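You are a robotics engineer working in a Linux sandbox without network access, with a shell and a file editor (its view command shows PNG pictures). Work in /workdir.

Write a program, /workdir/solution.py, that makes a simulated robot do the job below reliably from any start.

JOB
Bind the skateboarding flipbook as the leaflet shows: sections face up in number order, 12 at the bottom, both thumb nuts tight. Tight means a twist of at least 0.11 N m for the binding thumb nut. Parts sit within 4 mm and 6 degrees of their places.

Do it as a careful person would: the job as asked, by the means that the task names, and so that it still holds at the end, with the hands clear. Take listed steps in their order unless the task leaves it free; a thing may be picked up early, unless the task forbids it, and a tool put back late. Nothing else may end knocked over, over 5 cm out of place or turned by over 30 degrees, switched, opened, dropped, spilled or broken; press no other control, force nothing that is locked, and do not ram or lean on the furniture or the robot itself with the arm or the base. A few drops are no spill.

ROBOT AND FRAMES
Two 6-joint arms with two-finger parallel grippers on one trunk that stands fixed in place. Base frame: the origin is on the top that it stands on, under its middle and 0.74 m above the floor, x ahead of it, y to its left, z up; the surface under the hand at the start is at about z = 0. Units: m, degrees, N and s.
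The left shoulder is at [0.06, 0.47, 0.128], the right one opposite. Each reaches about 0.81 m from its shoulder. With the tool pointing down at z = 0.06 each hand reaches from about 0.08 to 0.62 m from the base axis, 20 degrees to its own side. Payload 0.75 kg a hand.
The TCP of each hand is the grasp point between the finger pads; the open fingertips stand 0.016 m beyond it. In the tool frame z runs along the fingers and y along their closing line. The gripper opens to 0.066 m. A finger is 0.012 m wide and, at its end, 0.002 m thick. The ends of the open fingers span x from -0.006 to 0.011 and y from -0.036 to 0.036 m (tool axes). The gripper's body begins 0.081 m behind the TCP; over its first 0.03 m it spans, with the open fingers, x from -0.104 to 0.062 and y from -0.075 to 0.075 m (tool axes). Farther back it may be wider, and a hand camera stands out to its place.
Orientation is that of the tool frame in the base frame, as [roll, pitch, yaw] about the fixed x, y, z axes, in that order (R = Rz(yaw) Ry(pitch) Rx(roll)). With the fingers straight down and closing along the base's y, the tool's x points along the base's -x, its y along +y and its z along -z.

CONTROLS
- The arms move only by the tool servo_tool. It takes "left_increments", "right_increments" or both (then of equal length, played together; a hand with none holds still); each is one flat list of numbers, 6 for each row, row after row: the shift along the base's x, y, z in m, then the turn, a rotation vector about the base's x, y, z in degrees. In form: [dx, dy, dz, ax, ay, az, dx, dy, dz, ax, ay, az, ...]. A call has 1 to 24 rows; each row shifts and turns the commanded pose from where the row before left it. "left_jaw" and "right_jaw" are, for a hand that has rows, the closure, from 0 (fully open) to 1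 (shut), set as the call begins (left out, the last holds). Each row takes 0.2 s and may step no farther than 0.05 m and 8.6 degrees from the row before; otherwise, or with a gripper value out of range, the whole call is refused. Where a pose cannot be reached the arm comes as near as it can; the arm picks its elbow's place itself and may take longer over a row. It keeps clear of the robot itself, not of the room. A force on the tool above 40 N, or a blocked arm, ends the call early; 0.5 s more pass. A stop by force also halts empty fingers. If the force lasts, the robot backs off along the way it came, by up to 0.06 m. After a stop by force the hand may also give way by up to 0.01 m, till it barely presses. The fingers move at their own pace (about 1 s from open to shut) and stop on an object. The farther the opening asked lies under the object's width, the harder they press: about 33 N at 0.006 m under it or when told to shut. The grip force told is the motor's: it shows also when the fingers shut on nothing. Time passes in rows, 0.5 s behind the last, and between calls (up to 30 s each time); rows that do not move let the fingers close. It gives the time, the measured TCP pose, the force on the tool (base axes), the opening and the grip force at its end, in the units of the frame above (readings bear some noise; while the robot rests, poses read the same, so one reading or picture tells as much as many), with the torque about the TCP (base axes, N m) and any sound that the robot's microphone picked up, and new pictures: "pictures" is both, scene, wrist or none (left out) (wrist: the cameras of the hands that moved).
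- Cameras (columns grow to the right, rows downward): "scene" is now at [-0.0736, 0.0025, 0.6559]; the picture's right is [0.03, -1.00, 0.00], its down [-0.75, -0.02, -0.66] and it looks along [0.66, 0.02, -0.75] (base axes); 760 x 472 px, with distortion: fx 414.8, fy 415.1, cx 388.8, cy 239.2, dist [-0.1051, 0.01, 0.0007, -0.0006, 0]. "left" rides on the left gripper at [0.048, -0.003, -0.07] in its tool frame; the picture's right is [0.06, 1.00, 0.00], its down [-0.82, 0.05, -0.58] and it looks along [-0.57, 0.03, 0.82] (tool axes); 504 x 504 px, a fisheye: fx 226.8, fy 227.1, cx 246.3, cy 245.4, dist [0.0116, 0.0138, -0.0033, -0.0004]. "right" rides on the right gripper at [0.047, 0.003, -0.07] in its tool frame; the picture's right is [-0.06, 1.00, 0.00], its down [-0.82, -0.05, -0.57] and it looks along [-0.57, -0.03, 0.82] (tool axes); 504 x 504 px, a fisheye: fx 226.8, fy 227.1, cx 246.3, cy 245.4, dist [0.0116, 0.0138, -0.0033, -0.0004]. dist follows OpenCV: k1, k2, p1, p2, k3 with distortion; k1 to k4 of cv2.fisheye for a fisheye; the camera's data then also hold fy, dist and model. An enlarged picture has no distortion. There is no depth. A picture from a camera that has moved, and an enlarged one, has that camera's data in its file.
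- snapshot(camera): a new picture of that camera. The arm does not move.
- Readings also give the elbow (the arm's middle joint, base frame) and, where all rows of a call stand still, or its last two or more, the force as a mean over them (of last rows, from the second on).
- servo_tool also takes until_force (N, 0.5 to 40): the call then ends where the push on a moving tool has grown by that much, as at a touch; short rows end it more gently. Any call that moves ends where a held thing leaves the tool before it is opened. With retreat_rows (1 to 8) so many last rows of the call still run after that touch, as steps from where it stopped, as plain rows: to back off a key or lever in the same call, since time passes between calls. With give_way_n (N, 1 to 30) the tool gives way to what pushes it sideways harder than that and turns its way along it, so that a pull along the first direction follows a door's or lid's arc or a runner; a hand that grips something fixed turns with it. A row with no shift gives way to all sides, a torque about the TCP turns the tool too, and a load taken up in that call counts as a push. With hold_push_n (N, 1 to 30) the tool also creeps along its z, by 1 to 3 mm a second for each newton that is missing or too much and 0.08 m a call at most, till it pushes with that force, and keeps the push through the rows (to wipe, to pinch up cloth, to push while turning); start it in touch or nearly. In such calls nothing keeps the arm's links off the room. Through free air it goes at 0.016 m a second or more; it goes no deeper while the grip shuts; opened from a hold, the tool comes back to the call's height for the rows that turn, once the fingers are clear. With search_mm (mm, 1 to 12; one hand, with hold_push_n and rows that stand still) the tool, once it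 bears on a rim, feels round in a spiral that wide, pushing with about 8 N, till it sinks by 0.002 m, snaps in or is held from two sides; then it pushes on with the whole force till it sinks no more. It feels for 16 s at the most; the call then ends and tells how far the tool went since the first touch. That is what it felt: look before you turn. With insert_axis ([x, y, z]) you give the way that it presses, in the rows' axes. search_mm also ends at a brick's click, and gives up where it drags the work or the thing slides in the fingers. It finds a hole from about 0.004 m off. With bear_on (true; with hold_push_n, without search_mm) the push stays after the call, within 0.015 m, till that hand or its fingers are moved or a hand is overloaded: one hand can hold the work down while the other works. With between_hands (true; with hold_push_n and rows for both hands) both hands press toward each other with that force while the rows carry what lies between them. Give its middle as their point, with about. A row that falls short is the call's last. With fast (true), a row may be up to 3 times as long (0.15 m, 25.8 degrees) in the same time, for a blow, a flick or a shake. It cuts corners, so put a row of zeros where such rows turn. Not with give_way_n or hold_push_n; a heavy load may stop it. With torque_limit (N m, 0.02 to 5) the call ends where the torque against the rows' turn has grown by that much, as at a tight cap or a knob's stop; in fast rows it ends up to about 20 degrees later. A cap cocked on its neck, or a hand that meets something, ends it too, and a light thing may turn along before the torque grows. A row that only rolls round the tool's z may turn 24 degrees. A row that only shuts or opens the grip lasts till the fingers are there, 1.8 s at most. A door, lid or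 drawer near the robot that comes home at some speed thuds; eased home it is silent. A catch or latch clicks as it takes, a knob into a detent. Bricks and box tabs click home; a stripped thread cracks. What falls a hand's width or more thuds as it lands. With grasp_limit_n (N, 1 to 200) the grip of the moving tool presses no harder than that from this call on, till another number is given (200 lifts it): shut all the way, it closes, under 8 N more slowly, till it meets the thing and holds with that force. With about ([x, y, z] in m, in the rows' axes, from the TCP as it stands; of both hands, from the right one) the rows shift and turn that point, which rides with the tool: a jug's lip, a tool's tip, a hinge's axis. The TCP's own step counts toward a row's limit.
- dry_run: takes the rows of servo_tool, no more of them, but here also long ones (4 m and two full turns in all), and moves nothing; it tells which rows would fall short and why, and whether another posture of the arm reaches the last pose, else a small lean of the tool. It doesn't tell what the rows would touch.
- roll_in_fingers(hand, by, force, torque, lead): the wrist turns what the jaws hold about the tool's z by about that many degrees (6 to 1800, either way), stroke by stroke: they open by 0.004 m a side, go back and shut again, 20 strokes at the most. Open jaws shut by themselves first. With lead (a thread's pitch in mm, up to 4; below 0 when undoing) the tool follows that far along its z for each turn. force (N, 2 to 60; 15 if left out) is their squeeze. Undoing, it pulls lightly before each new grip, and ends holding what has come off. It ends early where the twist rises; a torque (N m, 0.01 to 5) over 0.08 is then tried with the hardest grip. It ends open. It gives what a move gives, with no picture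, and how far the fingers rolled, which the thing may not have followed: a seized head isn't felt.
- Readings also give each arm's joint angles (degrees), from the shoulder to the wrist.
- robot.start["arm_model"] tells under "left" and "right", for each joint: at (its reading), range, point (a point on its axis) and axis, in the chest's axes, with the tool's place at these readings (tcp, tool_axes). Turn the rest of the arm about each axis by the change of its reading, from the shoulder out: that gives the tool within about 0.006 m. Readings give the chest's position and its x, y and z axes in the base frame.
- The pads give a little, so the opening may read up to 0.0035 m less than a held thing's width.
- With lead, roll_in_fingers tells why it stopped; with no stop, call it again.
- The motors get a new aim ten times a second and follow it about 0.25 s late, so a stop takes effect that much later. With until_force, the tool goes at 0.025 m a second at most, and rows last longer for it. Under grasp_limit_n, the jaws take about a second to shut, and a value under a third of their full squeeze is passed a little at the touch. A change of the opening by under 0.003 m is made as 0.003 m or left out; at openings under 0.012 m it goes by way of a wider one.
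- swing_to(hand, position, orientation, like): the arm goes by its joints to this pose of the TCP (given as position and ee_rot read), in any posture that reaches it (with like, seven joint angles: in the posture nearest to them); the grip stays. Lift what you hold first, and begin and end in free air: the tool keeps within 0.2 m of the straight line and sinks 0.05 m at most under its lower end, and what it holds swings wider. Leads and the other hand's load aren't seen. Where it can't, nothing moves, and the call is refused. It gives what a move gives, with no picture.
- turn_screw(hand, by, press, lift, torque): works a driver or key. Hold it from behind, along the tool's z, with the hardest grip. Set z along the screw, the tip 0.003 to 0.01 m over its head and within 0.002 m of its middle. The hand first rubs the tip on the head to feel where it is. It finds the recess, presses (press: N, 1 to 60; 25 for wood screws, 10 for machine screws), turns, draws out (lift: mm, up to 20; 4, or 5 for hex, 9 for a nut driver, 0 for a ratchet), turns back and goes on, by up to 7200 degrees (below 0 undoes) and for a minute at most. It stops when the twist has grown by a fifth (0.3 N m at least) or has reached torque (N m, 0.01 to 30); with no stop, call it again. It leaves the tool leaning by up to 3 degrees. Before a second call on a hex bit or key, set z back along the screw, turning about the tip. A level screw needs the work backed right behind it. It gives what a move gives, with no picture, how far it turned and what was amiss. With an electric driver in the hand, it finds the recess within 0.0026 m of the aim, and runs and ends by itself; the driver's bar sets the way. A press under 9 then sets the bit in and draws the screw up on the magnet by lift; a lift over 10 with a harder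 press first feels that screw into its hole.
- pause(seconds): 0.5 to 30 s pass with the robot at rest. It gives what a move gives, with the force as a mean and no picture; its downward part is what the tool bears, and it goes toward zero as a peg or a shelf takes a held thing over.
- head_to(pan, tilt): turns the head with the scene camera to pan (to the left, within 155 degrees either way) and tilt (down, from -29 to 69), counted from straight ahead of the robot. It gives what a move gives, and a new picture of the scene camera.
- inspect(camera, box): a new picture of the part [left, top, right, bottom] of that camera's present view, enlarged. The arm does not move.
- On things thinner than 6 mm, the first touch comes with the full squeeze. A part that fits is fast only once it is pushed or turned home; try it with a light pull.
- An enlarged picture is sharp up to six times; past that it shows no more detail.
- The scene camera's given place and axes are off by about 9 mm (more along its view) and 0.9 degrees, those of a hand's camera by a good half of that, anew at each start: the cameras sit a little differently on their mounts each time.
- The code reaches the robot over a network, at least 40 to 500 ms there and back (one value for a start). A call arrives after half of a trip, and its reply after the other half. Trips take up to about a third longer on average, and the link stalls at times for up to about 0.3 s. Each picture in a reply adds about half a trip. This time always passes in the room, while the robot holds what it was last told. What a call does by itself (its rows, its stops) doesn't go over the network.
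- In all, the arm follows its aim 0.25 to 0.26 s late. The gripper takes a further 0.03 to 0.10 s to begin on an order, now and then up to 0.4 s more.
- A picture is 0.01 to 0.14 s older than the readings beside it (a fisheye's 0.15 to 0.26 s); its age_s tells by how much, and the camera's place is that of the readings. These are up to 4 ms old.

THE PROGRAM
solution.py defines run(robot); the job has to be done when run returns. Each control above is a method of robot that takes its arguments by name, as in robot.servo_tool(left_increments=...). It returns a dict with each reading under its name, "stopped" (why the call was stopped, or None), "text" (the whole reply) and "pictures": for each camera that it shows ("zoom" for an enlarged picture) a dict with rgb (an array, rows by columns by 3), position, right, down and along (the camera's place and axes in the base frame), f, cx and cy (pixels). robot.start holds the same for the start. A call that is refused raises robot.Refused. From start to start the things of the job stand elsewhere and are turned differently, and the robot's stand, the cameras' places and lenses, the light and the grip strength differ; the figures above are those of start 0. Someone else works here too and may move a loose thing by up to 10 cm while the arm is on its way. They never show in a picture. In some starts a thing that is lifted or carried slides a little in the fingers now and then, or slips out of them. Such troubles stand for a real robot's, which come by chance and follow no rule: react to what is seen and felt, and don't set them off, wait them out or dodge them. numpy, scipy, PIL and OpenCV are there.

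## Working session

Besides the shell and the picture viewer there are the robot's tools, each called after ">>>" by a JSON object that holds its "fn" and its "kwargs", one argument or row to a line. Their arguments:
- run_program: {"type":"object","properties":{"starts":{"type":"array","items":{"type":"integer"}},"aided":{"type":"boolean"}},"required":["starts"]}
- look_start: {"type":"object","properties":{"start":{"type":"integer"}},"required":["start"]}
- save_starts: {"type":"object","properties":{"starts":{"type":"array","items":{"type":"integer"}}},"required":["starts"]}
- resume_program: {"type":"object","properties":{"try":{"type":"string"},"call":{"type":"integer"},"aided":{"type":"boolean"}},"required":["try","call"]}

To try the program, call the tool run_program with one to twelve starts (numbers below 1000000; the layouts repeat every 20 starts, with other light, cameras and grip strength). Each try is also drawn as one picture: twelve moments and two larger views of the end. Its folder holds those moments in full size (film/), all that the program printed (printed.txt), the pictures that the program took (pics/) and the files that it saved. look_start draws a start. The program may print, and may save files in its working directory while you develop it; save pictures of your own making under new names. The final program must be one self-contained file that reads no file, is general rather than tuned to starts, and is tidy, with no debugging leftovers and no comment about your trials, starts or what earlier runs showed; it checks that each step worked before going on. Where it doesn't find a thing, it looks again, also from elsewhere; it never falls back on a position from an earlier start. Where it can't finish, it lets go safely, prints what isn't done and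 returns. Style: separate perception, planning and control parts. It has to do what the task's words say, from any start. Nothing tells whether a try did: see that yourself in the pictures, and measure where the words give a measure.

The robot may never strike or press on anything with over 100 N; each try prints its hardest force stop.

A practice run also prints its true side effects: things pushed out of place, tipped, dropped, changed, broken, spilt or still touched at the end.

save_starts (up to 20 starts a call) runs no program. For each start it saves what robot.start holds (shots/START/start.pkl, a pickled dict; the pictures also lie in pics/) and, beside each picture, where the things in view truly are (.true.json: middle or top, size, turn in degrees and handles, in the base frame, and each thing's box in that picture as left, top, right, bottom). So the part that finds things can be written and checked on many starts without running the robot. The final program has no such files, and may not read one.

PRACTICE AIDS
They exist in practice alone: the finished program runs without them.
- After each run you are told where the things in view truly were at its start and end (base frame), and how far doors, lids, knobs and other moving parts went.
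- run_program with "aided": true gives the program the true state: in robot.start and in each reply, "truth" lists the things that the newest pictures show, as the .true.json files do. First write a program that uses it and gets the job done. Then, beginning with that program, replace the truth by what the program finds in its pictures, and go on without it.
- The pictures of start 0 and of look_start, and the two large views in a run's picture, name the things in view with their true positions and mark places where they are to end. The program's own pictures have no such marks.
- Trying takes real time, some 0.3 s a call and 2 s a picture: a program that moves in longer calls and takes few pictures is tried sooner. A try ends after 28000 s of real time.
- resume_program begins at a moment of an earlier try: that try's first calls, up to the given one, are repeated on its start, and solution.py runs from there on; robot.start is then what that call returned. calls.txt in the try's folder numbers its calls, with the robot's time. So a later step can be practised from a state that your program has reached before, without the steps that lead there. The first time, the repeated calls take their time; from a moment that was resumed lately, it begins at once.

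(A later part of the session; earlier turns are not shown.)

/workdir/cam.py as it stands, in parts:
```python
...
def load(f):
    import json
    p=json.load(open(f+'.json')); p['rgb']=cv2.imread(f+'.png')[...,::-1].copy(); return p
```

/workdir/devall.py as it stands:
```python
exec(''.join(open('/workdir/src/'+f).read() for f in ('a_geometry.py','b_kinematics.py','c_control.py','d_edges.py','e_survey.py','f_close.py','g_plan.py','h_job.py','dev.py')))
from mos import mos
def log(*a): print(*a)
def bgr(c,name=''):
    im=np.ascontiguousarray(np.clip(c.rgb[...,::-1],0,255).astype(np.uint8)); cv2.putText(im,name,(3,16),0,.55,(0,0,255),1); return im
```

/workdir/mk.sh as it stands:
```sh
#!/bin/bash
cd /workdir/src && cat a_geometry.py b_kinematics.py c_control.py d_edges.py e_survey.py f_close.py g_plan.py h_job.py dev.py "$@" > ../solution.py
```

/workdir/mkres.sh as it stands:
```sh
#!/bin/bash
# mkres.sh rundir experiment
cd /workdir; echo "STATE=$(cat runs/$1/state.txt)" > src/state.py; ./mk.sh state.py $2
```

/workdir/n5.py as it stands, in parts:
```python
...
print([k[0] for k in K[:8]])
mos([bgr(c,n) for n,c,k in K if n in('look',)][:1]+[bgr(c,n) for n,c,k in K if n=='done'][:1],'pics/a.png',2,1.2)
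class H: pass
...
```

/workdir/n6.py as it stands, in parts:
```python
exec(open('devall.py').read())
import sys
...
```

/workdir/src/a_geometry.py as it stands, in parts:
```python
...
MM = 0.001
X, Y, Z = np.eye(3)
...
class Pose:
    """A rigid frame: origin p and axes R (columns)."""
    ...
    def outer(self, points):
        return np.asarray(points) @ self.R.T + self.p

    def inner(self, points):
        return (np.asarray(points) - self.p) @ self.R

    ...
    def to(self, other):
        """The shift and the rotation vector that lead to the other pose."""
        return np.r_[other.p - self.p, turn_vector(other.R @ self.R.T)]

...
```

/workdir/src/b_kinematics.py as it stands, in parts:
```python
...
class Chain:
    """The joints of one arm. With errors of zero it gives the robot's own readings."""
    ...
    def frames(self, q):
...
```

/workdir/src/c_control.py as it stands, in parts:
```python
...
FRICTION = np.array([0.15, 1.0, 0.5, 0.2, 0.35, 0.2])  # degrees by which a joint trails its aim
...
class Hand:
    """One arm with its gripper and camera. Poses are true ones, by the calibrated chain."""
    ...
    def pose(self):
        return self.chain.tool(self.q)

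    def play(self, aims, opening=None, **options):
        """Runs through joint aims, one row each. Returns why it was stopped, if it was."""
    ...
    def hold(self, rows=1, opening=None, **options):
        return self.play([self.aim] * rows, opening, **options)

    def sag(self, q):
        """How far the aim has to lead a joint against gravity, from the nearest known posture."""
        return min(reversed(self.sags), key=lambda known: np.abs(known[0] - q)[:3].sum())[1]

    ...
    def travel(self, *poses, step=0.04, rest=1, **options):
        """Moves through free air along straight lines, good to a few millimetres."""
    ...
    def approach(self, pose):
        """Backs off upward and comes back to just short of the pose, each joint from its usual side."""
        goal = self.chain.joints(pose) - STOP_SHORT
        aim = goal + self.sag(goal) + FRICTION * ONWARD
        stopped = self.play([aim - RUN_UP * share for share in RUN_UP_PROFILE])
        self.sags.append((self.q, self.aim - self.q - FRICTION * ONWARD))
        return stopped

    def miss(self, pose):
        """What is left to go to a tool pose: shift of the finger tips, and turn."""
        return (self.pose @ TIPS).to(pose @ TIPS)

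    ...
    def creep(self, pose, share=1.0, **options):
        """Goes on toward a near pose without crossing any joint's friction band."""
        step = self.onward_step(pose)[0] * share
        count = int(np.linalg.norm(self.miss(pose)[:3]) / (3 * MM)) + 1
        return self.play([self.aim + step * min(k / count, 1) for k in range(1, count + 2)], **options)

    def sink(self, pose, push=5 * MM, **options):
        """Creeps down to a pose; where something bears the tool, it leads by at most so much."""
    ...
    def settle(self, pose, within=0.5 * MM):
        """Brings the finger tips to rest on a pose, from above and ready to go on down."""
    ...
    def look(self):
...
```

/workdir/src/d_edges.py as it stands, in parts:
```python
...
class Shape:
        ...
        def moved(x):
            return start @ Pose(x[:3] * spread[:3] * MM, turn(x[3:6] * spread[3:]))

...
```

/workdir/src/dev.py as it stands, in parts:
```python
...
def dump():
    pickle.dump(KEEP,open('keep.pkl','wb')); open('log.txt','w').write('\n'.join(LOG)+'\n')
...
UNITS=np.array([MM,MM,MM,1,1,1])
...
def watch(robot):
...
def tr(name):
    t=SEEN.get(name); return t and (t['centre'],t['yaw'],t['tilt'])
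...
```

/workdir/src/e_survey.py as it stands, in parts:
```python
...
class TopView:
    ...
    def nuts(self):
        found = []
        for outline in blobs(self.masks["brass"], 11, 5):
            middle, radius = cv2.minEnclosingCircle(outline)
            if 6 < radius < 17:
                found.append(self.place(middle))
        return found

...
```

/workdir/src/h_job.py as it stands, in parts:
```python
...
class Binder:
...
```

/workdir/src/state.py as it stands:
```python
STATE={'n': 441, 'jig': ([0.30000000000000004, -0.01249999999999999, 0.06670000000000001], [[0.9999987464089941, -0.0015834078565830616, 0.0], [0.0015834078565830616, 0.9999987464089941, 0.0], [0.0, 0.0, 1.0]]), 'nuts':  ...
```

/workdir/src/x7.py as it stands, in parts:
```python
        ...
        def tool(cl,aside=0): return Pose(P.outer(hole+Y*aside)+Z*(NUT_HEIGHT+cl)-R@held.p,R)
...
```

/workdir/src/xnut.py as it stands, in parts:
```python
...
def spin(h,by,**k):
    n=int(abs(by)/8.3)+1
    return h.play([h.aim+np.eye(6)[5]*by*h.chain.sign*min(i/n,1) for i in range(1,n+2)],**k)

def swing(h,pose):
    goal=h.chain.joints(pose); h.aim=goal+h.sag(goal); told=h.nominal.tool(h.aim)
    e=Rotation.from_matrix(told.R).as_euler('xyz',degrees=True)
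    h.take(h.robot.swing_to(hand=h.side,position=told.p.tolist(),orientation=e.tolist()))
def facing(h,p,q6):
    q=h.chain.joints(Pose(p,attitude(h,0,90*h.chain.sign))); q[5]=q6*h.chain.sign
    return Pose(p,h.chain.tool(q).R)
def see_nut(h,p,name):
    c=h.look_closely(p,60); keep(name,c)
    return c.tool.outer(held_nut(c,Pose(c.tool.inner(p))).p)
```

```bash
cd /workdir; cat >> src/xnut.py <<'E'
def trim(h,own,target,within=.3*MM):
    for k in range(8):
        point=h.pose.outer(own); miss=(target-point)[:2]
        print('     trim',miss/MM,(h.aim-h.q)[3:5])
        if np.linalg.norm(miss)<within: return True
        _,axes,pivots=h.chain.frames(h.q)
        step=np.linalg.solve(np.radians(np.cross(axes[3:5],point-pivots[3:5]))[:,:2].T,miss)
        aim=h.aim.copy(); lead=(aim-h.q-h.sag(h.q))[3:5]; way=np.sign(step)*(np.abs(step)>.04)
        aim[3:5]+=way*(np.maximum(.4*FRICTION[3:5]-lead*way,0)+.8*np.abs(step))
        h.play([(aim+h.aim)/2,aim,aim])
    return False
def setup(robot):
    watch(robot); b=Binder(robot)
    h=b.hands[1]; e=STATE['hands'][1]; h.look(); h.chain=Chain(h.side,e['errors']); h.told_mount=Pose(*e['told']); h.mount=Pose(*e['mount'])
    return b,h
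E
cat > src/x11.py <<'E'
def run(robot):
    b,h=setup(robot)
    try:
        h.travel(h.pose.moved(Z*.04)); h.sags=[(h.q,np.array([0,-1.1,-.65,0,.25,0]))]
        p=np.array([.2843,-.0097,.0795])
        swing(h,facing(h,p+Z*.045,-60)); h.approach(facing(h,p+Z*.02,-60)); print(h.sags[-1])
        p=see_nut(h,p,'first')
        g=facing(h,p+Z*.007,-60); print(h.settle(g.moved(Z*.014),.6*MM),h.sags[-1]); h.sink(g); print(h.miss(g)/UNITS,h.aim-h.q)
        h.play([h.q+h.sag(h.q)],opening=.028,grasp_limit_n=25)
        for by in (0,-90,180,-90):
            spin(h,by); p=see_nut(h,p,'axis'); print(h.q,h.pose.p/MM)
        trim(h,Z*7*MM,p); p=see_nut(h,p,'c')
        h.hold(6,opening=0); print(h.opening,h.reply['right_gripper_force'],watch.nuts[0],watch.n)
        a0=h.aim.copy(); q0=h.q.copy(); P0=h.pose
        for s in (0,.4,.8,1.2,1.6,2.,2.4,2.8):
            a=a0+np.array([0,s,.55*max(s-1,0),0,0,0]); h.play([a]*5)
            print(s,h.q-q0,P0.to(h.pose)[:3]/MM,h.reply.get('right_mean force'),watch.nuts[0])
        h.play([a0]*4); print(h.q-q0,P0.to(h.pose)[:3]/MM,h.reply.get('right_mean force'))
        h.hold(3,opening=.028); see_nut(h,p,'end'); print(h.q-q0,P0.to(h.pose)[:3]/MM,h.reply.get('right_mean force'))
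    finally: dump()
E
./mkres.sh 013_start0 "xnut.py x11.py"
```

```text
(no output)
```

>>> {"fn": "resume_program", "kwargs": {
  "try": "017_start0",
  "call": 530,
  "aided": true
}}

```text
start 0: the program ran to its end; ended at 794 s after 40 calls; force stops 0; side effects: none; picture: runs/022_start0/film.png
truly, at the start (base frame, m): card section one middle [0.385, -0.22, 0.018], turned -90.0 degrees; card section two middle [0.275, 0.12, 0.018], turned -90.0 degrees; card section three middle [0.495, -0.355, 0.018], turned -90.0 degrees; card section four middle [0.385, 0.255, 0.018], turned -90.0 degrees; card section five middle [0.495, 0.255, 0.018], turned -90.0 degrees; card section six middle [0.275, -0.355, 0.018], turned -90.0 degrees; card section seven middle [0.275, 0.255, 0.018], turned -90.0 degrees; card section eight middle [0.495, -0.22, 0.018], turned -90.0 degrees; card section nine middle [0.385, 0.12, 0.018], turned -90.0 degrees; card section ten middle [0.495, 0.12, 0.018], turned -90.0 degrees; card section eleven middle [0.275, -0.22, 0.018], turned -90.0 degrees; card section twelve middle [0.385, -0.355, 0.018], turned -90.0 degrees; front cover middle [0.495, -0.05, 0.018], turned -90.0 degrees; spine bar middle [0.41, 0.005, 0.019], turned -90.0 degrees; binding thumb nut middle [0.419, -0.07, 0.016], turned -164.0 degrees; binding thumb nut middle [0.344, -0.142, 0.016], turned -50.0 degrees
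truly, at the end (base frame, m): card section one middle [0.311, -0.049, 0.054], turned -89.0 degrees; card section two middle [0.311, -0.049, 0.051], turned -89.0 degrees; card section three middle [0.311, -0.049, 0.049], turned -90.0 degrees; card section four middle [0.311, -0.049, 0.046], turned -89.0 degrees; card section five middle [0.311, -0.049, 0.044], turned -90.0 degrees; card section six middle [0.31, -0.049, 0.041], turned -91.0 degrees; card section seven middle [0.311, -0.049, 0.039], turned -90.0 degrees; card section eight middle [0.31, -0.05, 0.036], turned -90.0 degrees; card section eleven middle [0.311, -0.049, 0.029], turned -90.0 degrees; card section twelve middle [0.311, -0.049, 0.026], turned -90.0 degrees; front cover middle [0.311, -0.049, 0.056], turned -90.0 degrees; spine bar middle [0.311, -0.007, 0.059], turned -90.0 degrees; binding thumb nut middle [0.292, -0.007, 0.073], turned -168.0 degrees; binding thumb nut middle [0.344, -0.142, 0.016], turned -50.0 degrees; back cover middle [0.311, -0.049, 0.044], turned -90.0 degrees; flipbook project board middle [0.385, -0.05, 0.015], turned -90.0 degrees
 61.47,  -4.73,  82.79, -60.58]), array([-0.1 , -1.1 , -1.09, -0.  ,  0.78, -0.02]))
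   nut 0.98 [-5.18  2.19 30.04] [-0.22 -0.8 ] world [284.27  -9.35  79.14]
True (array([ 64.95,  35.07,  60.34,  -4.7 ,  83.99, -60.68]), array([-0.16, -1.19, -0.62, -0.03,  0.27,  0.05]))
[ 0.93  0.52  1.83  0.14 -0.17  0.21] [ 0.01 -0.39 -0.27  0.02 -0.26 -0.07]
   nut 0.97 [-1.58 -0.66  7.34] [ 0.1  -0.56] world [284.14  -9.05  79.45]
[ 65.22  36.42  63.18  -4.21  80.59 -59.84] [283.38 -10.12  87.11]
   nut 0.98 [-0.64 -0.59  7.55] [0.45 0.28] world [283.79  -9.43  79.7 ]
[  65.22   36.43   63.14   -4.26   80.55 -149.61] [283.69  -9.93  87.3 ]
   nut 0.93 [-1.44  0.6   7.34] [-0.01 -0.7 ] world [284.31  -9.65  79.4 ]
[65.26 36.4  63.25 -4.26 80.43 29.83] [283.39  -9.83  87.  ]
   nut 0.95 [-1.55 -0.41  7.68] [ 0.12 -0.68] world [284.25  -9.07  79.57]
[ 65.2   36.35  63.28  -4.18  80.45 -59.66] [283.49 -10.02  87.31]
     trim [0.79 0.97] [-0.06  0.16]
     trim [0.17 1.11] [ 0.08 -0.19]
     trim [0.06 0.91] [ 0.15 -0.51]
     trim [ 0.14 -0.35] [-0.02 -0.32]
     trim [-0.02  1.2 ] [0.05 0.49]
     trim [0.2 1.7] [0.15 0.22]
     trim [0.2 1.7] [ 0.27 -0.14]
     trim [0.58 0.25] [ 0.18 -0.35]
   nut 0.95 [-1.64  0.62  8.44] [ 0.07 -0.84] world [284.31  -9.16  79.59]
0.0165 24.0 ([0.292, -0.007, 0.073], -157.0, 0) 28
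0 [ 0.   -0.   -0.01  0.    0.02 -0.  ] [ 0.  -0.   0.1] [-1.05, -3.13, 0.74] ([0.292, -0.007, 0.073], -157.0, 0)
0.4 [-0.01  0.01 -0.02  0.    0.01 -0.01] [ 0.1  0.  -0. ] [1.08, 2.12, 5.85] ([0.292, -0.007, 0.073], -157.0, 0)
0.8 [-0.07 -0.05  0.08  0.17 -0.14 -0.09] [0.11 0.12 0.03] [-3.38, -8.02, 2.91] ([0.292, -0.007, 0.073], -157.0, 0)
1.2 [-0.08 -0.01  0.02  0.17 -0.1   0.  ] [0.21 0.22 0.04] [-3.4, -7.22, 5.78] ([0.292, -0.007, 0.073], -158.0, 0)
1.6 [-0.07  0.08 -0.03  0.23 -0.07 -0.1 ] [ 0.01  0.33 -0.55] [-1.43, -1.93, 10.58] ([0.292, -0.007, 0.073], -166.0, 0)
2.0 [-0.08  0.11  0.03  0.22 -0.16 -0.1 ] [ 0.11  0.33 -1.14] [-0.47, -0.48, 13.6] ([0.292, -0.007, 0.072], -167.0, 0)
2.4 [-0.04  0.16  0.26  0.22 -0.43 -0.04] [-0.3   0.44 -2.74] [0.56, 1.95, 16.08] ([0.292, -0.007, 0.072], -167.0, 0)
2.8 [-0.09  1.13  0.14  0.13 -0.44 -0.12] [  0.24  -0.07 -11.  ] [-0.17, -2.39, 10.35] ([0.292, -0.007, 0.073], -168.0, 0)
[-0.06  1.07  0.25  0.08 -0.57 -0.08] [  0.14   0.02 -11.02] [1.5, 3.81, 0.54]
   nut 0.95 [-1.37  0.29 -2.15] [ 0.41 -1.13] world [284.97  -8.82  79.45]
[-0.06  1.09  0.15  0.08 -0.49 -0.09] [  0.24   0.12 -10.62] [1.41, 3.67, -1.44]
```

```bash
cd /workdir; head -22 runs/022_start0/printed.txt
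```

```text
(array([ 64.96,  34.93,  61.47,  -4.73,  82.79, -60.58]), array([-0.1 , -1.1 , -1.09, -0.  ,  0.78, -0.02]))
   nut 0.98 [-5.18  2.19 30.04] [-0.22 -0.8 ] world [284.27  -9.35  79.14]
True (array([ 64.95,  35.07,  60.34,  -4.7 ,  83.99, -60.68]), array([-0.16, -1.19, -0.62, -0.03,  0.27,  0.05]))
[ 0.93  0.52  1.83  0.14 -0.17  0.21] [ 0.01 -0.39 -0.27  0.02 -0.26 -0.07]
   nut 0.97 [-1.58 -0.66  7.34] [ 0.1  -0.56] world [284.14  -9.05  79.45]
[ 65.22  36.42  63.18  -4.21  80.59 -59.84] [283.38 -10.12  87.11]
   nut 0.98 [-0.64 -0.59  7.55] [0.45 0.28] world [283.79  -9.43  79.7 ]
[  65.22   36.43   63.14   -4.26   80.55 -149.61] [283.69  -9.93  87.3 ]
   nut 0.93 [-1.44  0.6   7.34] [-0.01 -0.7 ] world [284.31  -9.65  79.4 ]
[65.26 36.4  63.25 -4.26 80.43 29.83] [283.39  -9.83  87.  ]
   nut 0.95 [-1.55 -0.41  7.68] [ 0.12 -0.68] world [284.25  -9.07  79.57]
[ 65.2   36.35  63.28  -4.18  80.45 -59.66] [283.49 -10.02  87.31]
     trim [0.79 0.97] [-0.06  0.16]
     trim [0.17 1.11] [ 0.08 -0.19]
     trim [0.06 0.91] [ 0.15 -0.51]
     trim [ 0.14 -0.35] [-0.02 -0.32]
     trim [-0.02  1.2 ] [0.05 0.49]
     trim [0.2 1.7] [0.15 0.22]
     trim [0.2 1.7] [ 0.27 -0.14]
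     trim [0.58 0.25] [ 0.18 -0.35]
   nut 0.95 [-1.64  0.62  8.44] [ 0.07 -0.84] world [284.31  -9.16  79.59]
0.0165 24.0 ([0.292, -0.007, 0.073], -157.0, 0) 28
```

```bash
cd /workdir; cat >> src/xnut.py <<'E'
def close_in(h,pose,within):
    for k in range(9):
        m=h.miss(pose)
        if np.linalg.norm(m[:2])<within and m[2]>-1*MM or m[2]>1.5*MM: break
        h.creep(pose,.7)
    print('  close',k,h.miss(pose)/UNITS)
def bear(h,s):
    a=h.q+h.sag(h.q)+np.array([0,s,.55*max(s-1,0),0,0,0]); a[5]=h.aim[5]; return a
def centre(h,p,q6):
    g=facing(h,p+Z*.007,q6)
    if h.pose.p[2]<g.p[2]+.01: h.travel(h.pose.moved(Z*.016),step=.006,rest=0)
    h.settle(g.moved(Z*.014),1*MM); close_in(h,g,.4*MM); h.play([bear(h,0)])
E
cat > src/x12.py <<'E'
def run(robot):
    b,h=setup(robot)
    try:
        h.travel(h.pose.moved(Z*.04)); h.sags=[(h.q,np.array([0,-1.1,-.65,0,.25,0]))]
        p=np.array([.2843,-.0097,.0795]); B=-120
        swing(h,facing(h,p+Z*.045,B)); h.approach(facing(h,p+Z*.02,B))
        p=see_nut(h,p,'first'); h.hold(1,opening=.028,grasp_limit_n=200); centre(h,p,B); done=False
        for stroke in range(13):
            p=see_nut(h,p,'back'); o=h.pose.inner(p)
            if np.linalg.norm(o[:2])>1.1*MM or not 5*MM<o[2]<9.5*MM: centre(h,p,B)
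            print('stroke',stroke,watch.n,watch.nuts[0],tr('spine bar'),h.pose.inner(p)/MM)
            h.hold(6,opening=0); T=[h.reply['right_gripper_force']]; Y=[]; L=[]; h.play([bear(h,1.3)]*2); turned=0; step=60
            while turned<240:
                spin(h,step); turned+=step; T.append(h.reply['right_ft_torque'][2]); Y.append(watch.nuts[0][1]); L.append(round(float((h.aim-h.q)[5]),2))
                if stroke>=7: step=20
                if L[-1]>1.3: step=10
                if len(T)>4 and min(T[-3:])>.2 : done=True
                if h.reply['stopped']: done=True; break
            print(T,Y,L,tr('spine bar'),h.reply['right_contact_force'])
            a=bear(h,0); a[5]=h.q[5]; h.play([a]*2); h.hold(3,opening=.028); p=see_nut(h,p,'forth')
            if done: break
            spin(h,B-h.aim[5])
        print(watch.n,watch.clock); h.travel(h.pose.moved(Z*.05),step=.01)
    finally: dump()
E
./mkres.sh 013_start0 "xnut.py x12.py"
```

```text
(no output)
```

>>> {"fn": "resume_program", "kwargs": {
  "try": "017_start0",
  "call": 530,
  "aided": true
}}

```text
start 0: the program ran to its end; ended at 1112 s after 234 calls; force stops 0; side effects: none; picture: runs/023_start0/film.png
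truly, at the start (base frame, m): card section one middle [0.385, -0.22, 0.018], turned -90.0 degrees; card section two middle [0.275, 0.12, 0.018], turned -90.0 degrees; card section three middle [0.495, -0.355, 0.018], turned -90.0 degrees; card section four middle [0.385, 0.255, 0.018], turned -90.0 degrees; card section five middle [0.495, 0.255, 0.018], turned -90.0 degrees; card section six middle [0.275, -0.355, 0.018], turned -90.0 degrees; card section seven middle [0.275, 0.255, 0.018], turned -90.0 degrees; card section eight middle [0.495, -0.22, 0.018], turned -90.0 degrees; card section nine middle [0.385, 0.12, 0.018], turned -90.0 degrees; card section ten middle [0.495, 0.12, 0.018], turned -90.0 degrees; card section eleven middle [0.275, -0.22, 0.018], turned -90.0 degrees; card section twelve middle [0.385, -0.355, 0.018], turned -90.0 degrees; front cover middle [0.495, -0.05, 0.018], turned -90.0 degrees; spine bar middle [0.41, 0.005, 0.019], turned -90.0 degrees; binding thumb nut middle [0.419, -0.07, 0.016], turned -164.0 degrees; binding thumb nut middle [0.344, -0.142, 0.016], turned -50.0 degrees
truly, at the end (base frame, m): card section one middle [0.311, -0.05, 0.054], turned -89.0 degrees; card section two middle [0.311, -0.05, 0.052], turned -89.0 degrees; card section three middle [0.311, -0.049, 0.049], turned -90.0 degrees; card section four middle [0.311, -0.049, 0.047], turned -89.0 degrees; card section five middle [0.31, -0.049, 0.044], turned -90.0 degrees; card section six middle [0.31, -0.05, 0.042], turned -90.0 degrees; card section seven middle [0.311, -0.049, 0.039], turned -90.0 degrees; card section eight middle [0.31, -0.05, 0.036], turned -90.0 degrees; card section nine middle [0.31, -0.05, 0.034], turned -89.0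 degrees; card section eleven middle [0.311, -0.05, 0.029], turned -90.0 degrees; card section twelve middle [0.311, -0.05, 0.026], turned -90.0 degrees; front cover middle [0.31, -0.05, 0.057], turned -90.0 degrees; spine bar middle [0.31, -0.008, 0.06], turned -90.0 degrees; binding thumb nut middle [0.292, -0.007, 0.068], turned -160.0 degrees; binding thumb nut middle [0.344, -0.142, 0.016], turned -50.0 degrees; back cover middle [0.311, -0.049, 0.044], turned -90.0 degrees
 [49.0, -4.0, -63.0, -123.0] [0.64, 0.7, 0.82, 0.93] ([0.311, -0.007, 0.06], -91.0, 0) [0.5, 1.6, 9.5]
   nut 0.95 [-0.68 -0.11  8.5 ] [-0.27  0.59] world [284.78 -10.44  76.38]
   nut 0.91 [-2.43  0.66 10.68] [0.42 0.47] world [284.74  -9.4   76.72]
  close 3 [-0.09 -0.14 -0.34  0.04  0.11  0.1 ]
stroke 6 142 ([0.292, -0.008, 0.07], -123.0, 0) ([0.311, -0.008, 0.06], -91.0, 0) [ 0.47 -0.24  9.13]
[32.7, 0.02, 0.05, -0.01, 0.05] [178.0, 118.0, 59.0, 0.0] [0.65, 0.6, 0.92, 0.76] ([0.311, -0.008, 0.06], -91.0, 0) [-4.7, -8.0, 3.5]
   nut 0.91 [-0.49 -0.42 12.1 ] [-0.36  0.53] world [284.53 -10.23  75.6 ]
   nut 0.88 [-3.05 -0.21 11.08] [ 0.32 -0.17] world [284.04  -9.33  75.69]
  close 6 [ 1.34 -0.64  1.62 -0.02 -0.4   0.19]
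stroke 7 169 ([0.291, -0.007, 0.069], 0.0, 0) ([0.31, -0.008, 0.06], -90.0, 0) [0.72 0.6  7.47]
[33.3, 0.06, 0.01, 0.04, 0.03, 0.04, 0.04, 0.02, 0.0, 0.02, 0.02] [-60.0, -80.0, -100.0, -120.0, -140.0, -160.0, 180.0, 160.0, 140.0, 120.0] [0.91, 0.82, 0.71, 0.5, 0.67, 1.0, 0.79, 0.74, 0.82, 0.96] ([0.311, -0.007, 0.06], -91.0, 0) [2.3, 2.4, 8.2]
   nut 0.9 [-0.17 -0.84  9.34] [-0.41  0.03] world [284.55 -10.22  75.17]
   nut 0.93 [-3.53  0.92  9.72] [0.34 0.48] world [284.22  -9.42  75.42]
  close 6 [ 2.09 -0.39  2.01  0.38 -0.18  0.28]
stroke 8 198 ([0.292, -0.007, 0.068], 120.0, 0) ([0.31, -0.008, 0.06], -90.0, 0) [1.83 0.43 5.49]
[33.2, 0.06, 0.02, 0.04, 0.05, 0.01, 0.07, 0.01, 0.07, 0.1, 0.17] [58.0, 38.0, 18.0, -2.0, -22.0, -42.0, -62.0, -82.0, -102.0, -121.0] [0.98, 0.77, 0.79, 1.02, 0.49, 0.95, 0.9, 1.03, 0.97, 1.29] ([0.31, -0.008, 0.06], -90.0, 1) [3.4, 4.5, 10.2]
   nut 0.9 [ 0.19 -0.15  5.95] [-0.43  0.85] world [284.62  -9.88  75.19]
   nut 0.9 [-3.38 -0.38  8.6 ] [0.41 0.  ] world [284.22  -9.19  74.79]
  close 2 [ 1.16  1.7   2.09  0.46 -0.35 -0.01]
stroke 9 222 ([0.292, -0.007, 0.068], -121.0, 0) ([0.31, -0.008, 0.06], -90.0, 0) [ 1.03 -1.34  5.72]
MOVED 228 13 section 1 [0.31, -0.049, 0.055] [0.311, -0.046, 0.06] -89.0 6
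STOPPED 229 stopped in row 4 (right hand): the held thing left the tool; the commanded pose is now the measured one
MOVED 229 14 section 1 [0.311, -0.046, 0.06] [0.311, -0.041, 0.066] -89.0 14
[33.2, 0.27, 0.26, 0.11, -0.02, 0.0] [-160.0, -161.0, -161.0, -161.0, -161.0] [1.94, 1.21, 0.76, 0.28, 0.19] ([0.31, 0.0, 0.061], -90.0, 14) [1.0, 4.5, 5.7]
MOVED 231 14 section 1 [0.311, -0.041, 0.066] [0.311, -0.05, 0.054] -89.0 0
   nut 0.91 [-5.36 -5.23  7.51] [ 0.24 -1.62] world [285.67  -9.57  74.69]
232 1109.8
```

```bash
cd /workdir; head -32 runs/023_start0/printed.txt
```

```text
   nut 0.95 [-4.8  -2.64 30.08] [ 0.19 -0.93] world [283.95  -9.38  79.61]
  close 5 [ 0.5  -0.03  3.5   0.15 -0.18  0.08]
   nut 0.97 [-0.8  -0.08  3.24] [ 0.32 -0.14] world [283.63  -9.38  79.68]
  close 4 [ 1.29  0.19  1.57  0.07 -0.2   0.3 ]
stroke 0 31 ([0.291, -0.007, 0.073], -157.0, 0) ([0.31, -0.008, 0.059], -90.0, 0) [1.41 0.55 9.05]
[33.1, 0.1, 0.01, 0.06, 0.03] [147.0, 87.0, 27.0, -32.0] [0.43, 0.2, 0.39, 0.48] ([0.31, -0.008, 0.059], -90.0, 0) [-4.0, -9.2, 0.7]
   nut 0.91 [-0.38 -0.03 10.4 ] [-0.26  1.2 ] world [284.15 -10.91  79.24]
   nut 0.97 [-2.51  0.19 11.86] [0.49 0.43] world [284.02 -10.35  79.3 ]
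  close 5 [ 1.3  -0.21  2.72  0.38 -0.18  0.32]
stroke 1 53 ([0.291, -0.008, 0.072], -33.0, 0) ([0.31, -0.009, 0.059], -90.0, 0) [1.04 0.43 8.38]
[33.0, 0.07, 0.04, 0.02, 0.07] [-92.0, -151.0, 153.0, 101.0] [0.52, 0.64, 0.62, 0.59] ([0.31, -0.008, 0.059], -90.0, 1) [-0.7, -3.0, 6.0]
   nut 0.88 [-0.55 -0.46  9.82] [-0.25  0.54] world [283.92 -10.82  78.34]
   nut 0.95 [-3.57 -0.14 13.01] [ 0.57 -0.55] world [283.54 -10.06  77.4 ]
  close 3 [ 1.57  0.04  2.38  0.38 -0.37  0.1 ]
stroke 2 73 ([0.291, -0.008, 0.072], 101.0, 0) ([0.31, -0.008, 0.059], -90.0, 0) [1.16 0.6  7.74]
[32.8, 0.06, 0.02, 0.03, 0.04] [42.0, -17.0, -77.0, -136.0] [0.44, 0.47, 0.51, 0.34] ([0.31, -0.008, 0.059], -90.0, 1) [0.7, -2.4, 6.6]
MOVED 80 1 spine bar [0.31, -0.008, 0.059] [0.31, -0.008, 0.063] -90.0 1
   nut 1.0 [-1.5   2.2   7.46] [0.9  3.68] world [287.21 -10.34  80.8 ]
   nut 0.95 [ 0.74 -0.19  7.41] [ 0.63 -3.53] world [286.99  -9.4   81.47]
  close 3 [ 0.82 -0.32  3.17 -0.04 -0.2   0.14]
stroke 3 92 ([0.294, -0.007, 0.074], -134.0, 4) ([0.312, -0.008, 0.061], -90.0, 4) [0.77 0.35 7.03]
[33.0, 0.02, 0.04, -0.02, 0.04] [165.0, 104.0, 41.0, -21.0] [0.91, 0.93, 0.76, 0.72] ([0.312, -0.008, 0.061], -90.0, 4) [-3.7, -9.2, 0.2]
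   nut 0.98 [-0.79  0.51  8.58] [0.86 3.37] world [287.55 -10.25  80.61]
   nut 0.97 [-1.12 -0.11  8.97] [ 0.62 -3.46] world [287.51  -9.37  80.97]
stroke 4 104 ([0.294, -0.007, 0.074], -23.0, 4) ([0.312, -0.008, 0.061], -90.0, 4) [-0.18 -0.32  8.96]
[33.7, 0.05, 0.05, 0.05, 0.03] [-78.0, -137.0, 163.0, 103.0] [0.69, 0.85, 0.67, 0.83] ([0.312, -0.008, 0.06], -91.0, 2) [-2.4, -1.3, 2.3]
   nut 0.9 [ 0.68 -0.9  10.4 ] [ 0.22 -2.09] world [284.57  -8.27  77.14]
   nut 0.9 [-3.35 -1.29  9.98] [-0.34  0.29] world [284.05  -7.37  77.32]
  close 2 [ 0.66  0.47  1.6   0.05 -0.09  0.16]
stroke 5 123 ([0.292, -0.006, 0.07], 103.0, 2) ([0.31, -0.007, 0.06], -91.0, 2) [ 0.89 -1.08  6.41]
[32.8, 0.01, 0.04, 0.04, 0.01] [49.0, -4.0, -63.0, -123.0] [0.64, 0.7, 0.82, 0.93] ([0.311, -0.007, 0.06], -91.0, 0) [0.5, 1.6, 9.5]
   nut 0.95 [-0.68 -0.11  8.5 ] [-0.27  0.59] world [284.78 -10.44  76.38]
```

```bash
cd /workdir; cat > src/x13.py <<'E'
def run(robot):
    h=Hand(robot,'right'); h.travel(h.pose.moved(Z*.04)); h.sags=[(h.q,np.array([0,-1.1,-.65,0,0.25,0]))]
    p=np.array([.2843,-.0097,.14]); swing(h,facing(h,p,-120)); a0=h.aim.copy(); h.approach(facing(h,p,-120)); h.play([a0]*3)
    D=[]
    for j,s in ((0,.08),(1,.3),(2,.2),(3,.12),(4,.15)):
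        for k in list(range(1,9))+list(range(7,-9,-1))+list(range(-7,1)):
            h.play([a0+np.eye(6)[j]*s*k]); r=h.reply
            D.append((h.q,h.aim,np.delete(r['right_joint angles'],2),r['right_position'],r['clock']))
    pickle.dump(D,open('k.pkl','wb'))
E
./mkres.sh 013_start0 "xnut.py x13.py"
cat > n7.py <<'E'
exec(open('devall.py').read())
import sys
D=pickle.load(open(sys.argv[1],'rb'))
Q,A,Jr,P,T=[np.array([d[i] for d in D]) for i in range(5)]
print('ik - reading std',(Q-Jr).std(0),(Q-Jr).mean(0))
ch=Chain('right'); print('fk(reading)-pos',(np.array([ch.tool(q).p for q in Jr])-P).std(0)/MM)
im=np.full((6*150,1300,3),255,np.uint8)
for j in range(6):
    m=np.median(Q[:,j]); sc=[60,22,32,45,45,60][j]
    for V,col in ((A[:,j]-np.median(A[:,j])+m,(200,200,200)),(Q[:,j],(0,0,255)),(Jr[:,j],(255,0,0))):
        cv2.polylines(im,[np.int32(np.c_[np.arange(len(V))*8+10,j*150+75-(V-m)*sc])],False,col,1)
    cv2.putText(im,'q%d  %.1f deg/div'%(j+1,75/sc),(3,j*150+14),0,.45,(0,0,0))
cv2.imwrite('pics/a.png',im)
E
```

```text
(no output)
```

>>> {"fn": "resume_program", "kwargs": {
  "try": "017_start0",
  "call": 530
}}

```text
start 0: the program ran to its end; ended at 875 s after 164 calls; force stops 0; side effects: none; picture: runs/024_start0/film.png
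truly, at the start (base frame, m): card section one middle [0.385, -0.22, 0.018], turned -90.0 degrees; card section two middle [0.275, 0.12, 0.018], turned -90.0 degrees; card section three middle [0.495, -0.355, 0.018], turned -90.0 degrees; card section four middle [0.385, 0.255, 0.018], turned -90.0 degrees; card section five middle [0.495, 0.255, 0.018], turned -90.0 degrees; card section six middle [0.275, -0.355, 0.018], turned -90.0 degrees; card section seven middle [0.275, 0.255, 0.018], turned -90.0 degrees; card section eight middle [0.495, -0.22, 0.018], turned -90.0 degrees; card section nine middle [0.385, 0.12, 0.018], turned -90.0 degrees; card section ten middle [0.495, 0.12, 0.018], turned -90.0 degrees; card section eleven middle [0.275, -0.22, 0.018], turned -90.0 degrees; card section twelve middle [0.385, -0.355, 0.018], turned -90.0 degrees; front cover middle [0.495, -0.05, 0.018], turned -90.0 degrees; spine bar middle [0.41, 0.005, 0.019], turned -90.0 degrees; binding thumb nut middle [0.419, -0.07, 0.016], turned -164.0 degrees; binding thumb nut middle [0.344, -0.142, 0.016], turned -50.0 degrees
truly, at the end (base frame, m): card section one middle [0.31, -0.049, 0.054], turned -89.0 degrees; card section two middle [0.311, -0.049, 0.051], turned -89.0 degrees; card section three middle [0.31, -0.049, 0.049], turned -89.0 degrees; card section four middle [0.31, -0.049, 0.046], turned -89.0 degrees; card section five middle [0.309, -0.049, 0.044], turned -89.0 degrees; card section six middle [0.309, -0.049, 0.041], turned -91.0 degrees; card section seven middle [0.31, -0.049, 0.039], turned -90.0 degrees; card section eight middle [0.309, -0.049, 0.036], turned -90.0 degrees; card section nine middle [0.31, -0.049, 0.034], turned -89.0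 degrees; card section ten middle [0.31, -0.049, 0.031], turned -89.0 degrees; card section eleven middle [0.31, -0.049, 0.029], turned -90.0 degrees; card section twelve middle [0.31, -0.049, 0.026], turned -90.0 degrees; front cover middle [0.31, -0.049, 0.056], turned -90.0 degrees; spine bar middle [0.31, -0.008, 0.059], turned -90.0 degrees; binding thumb nut middle [0.291, -0.007, 0.073], turned -157.0 degrees; binding thumb nut middle [0.344, -0.142, 0.016], turned -50.0 degrees
```

```bash
cd /workdir; python3 n7.py runs/024_start0/k.pkl
```

```text
ik - reading std [0.03 0.05 0.07 0.04 0.06 0.04] [-0.01  0.01 -0.08  0.03  0.09  0.  ]
fk(reading)-pos [0.28 0.2  0.33]
```

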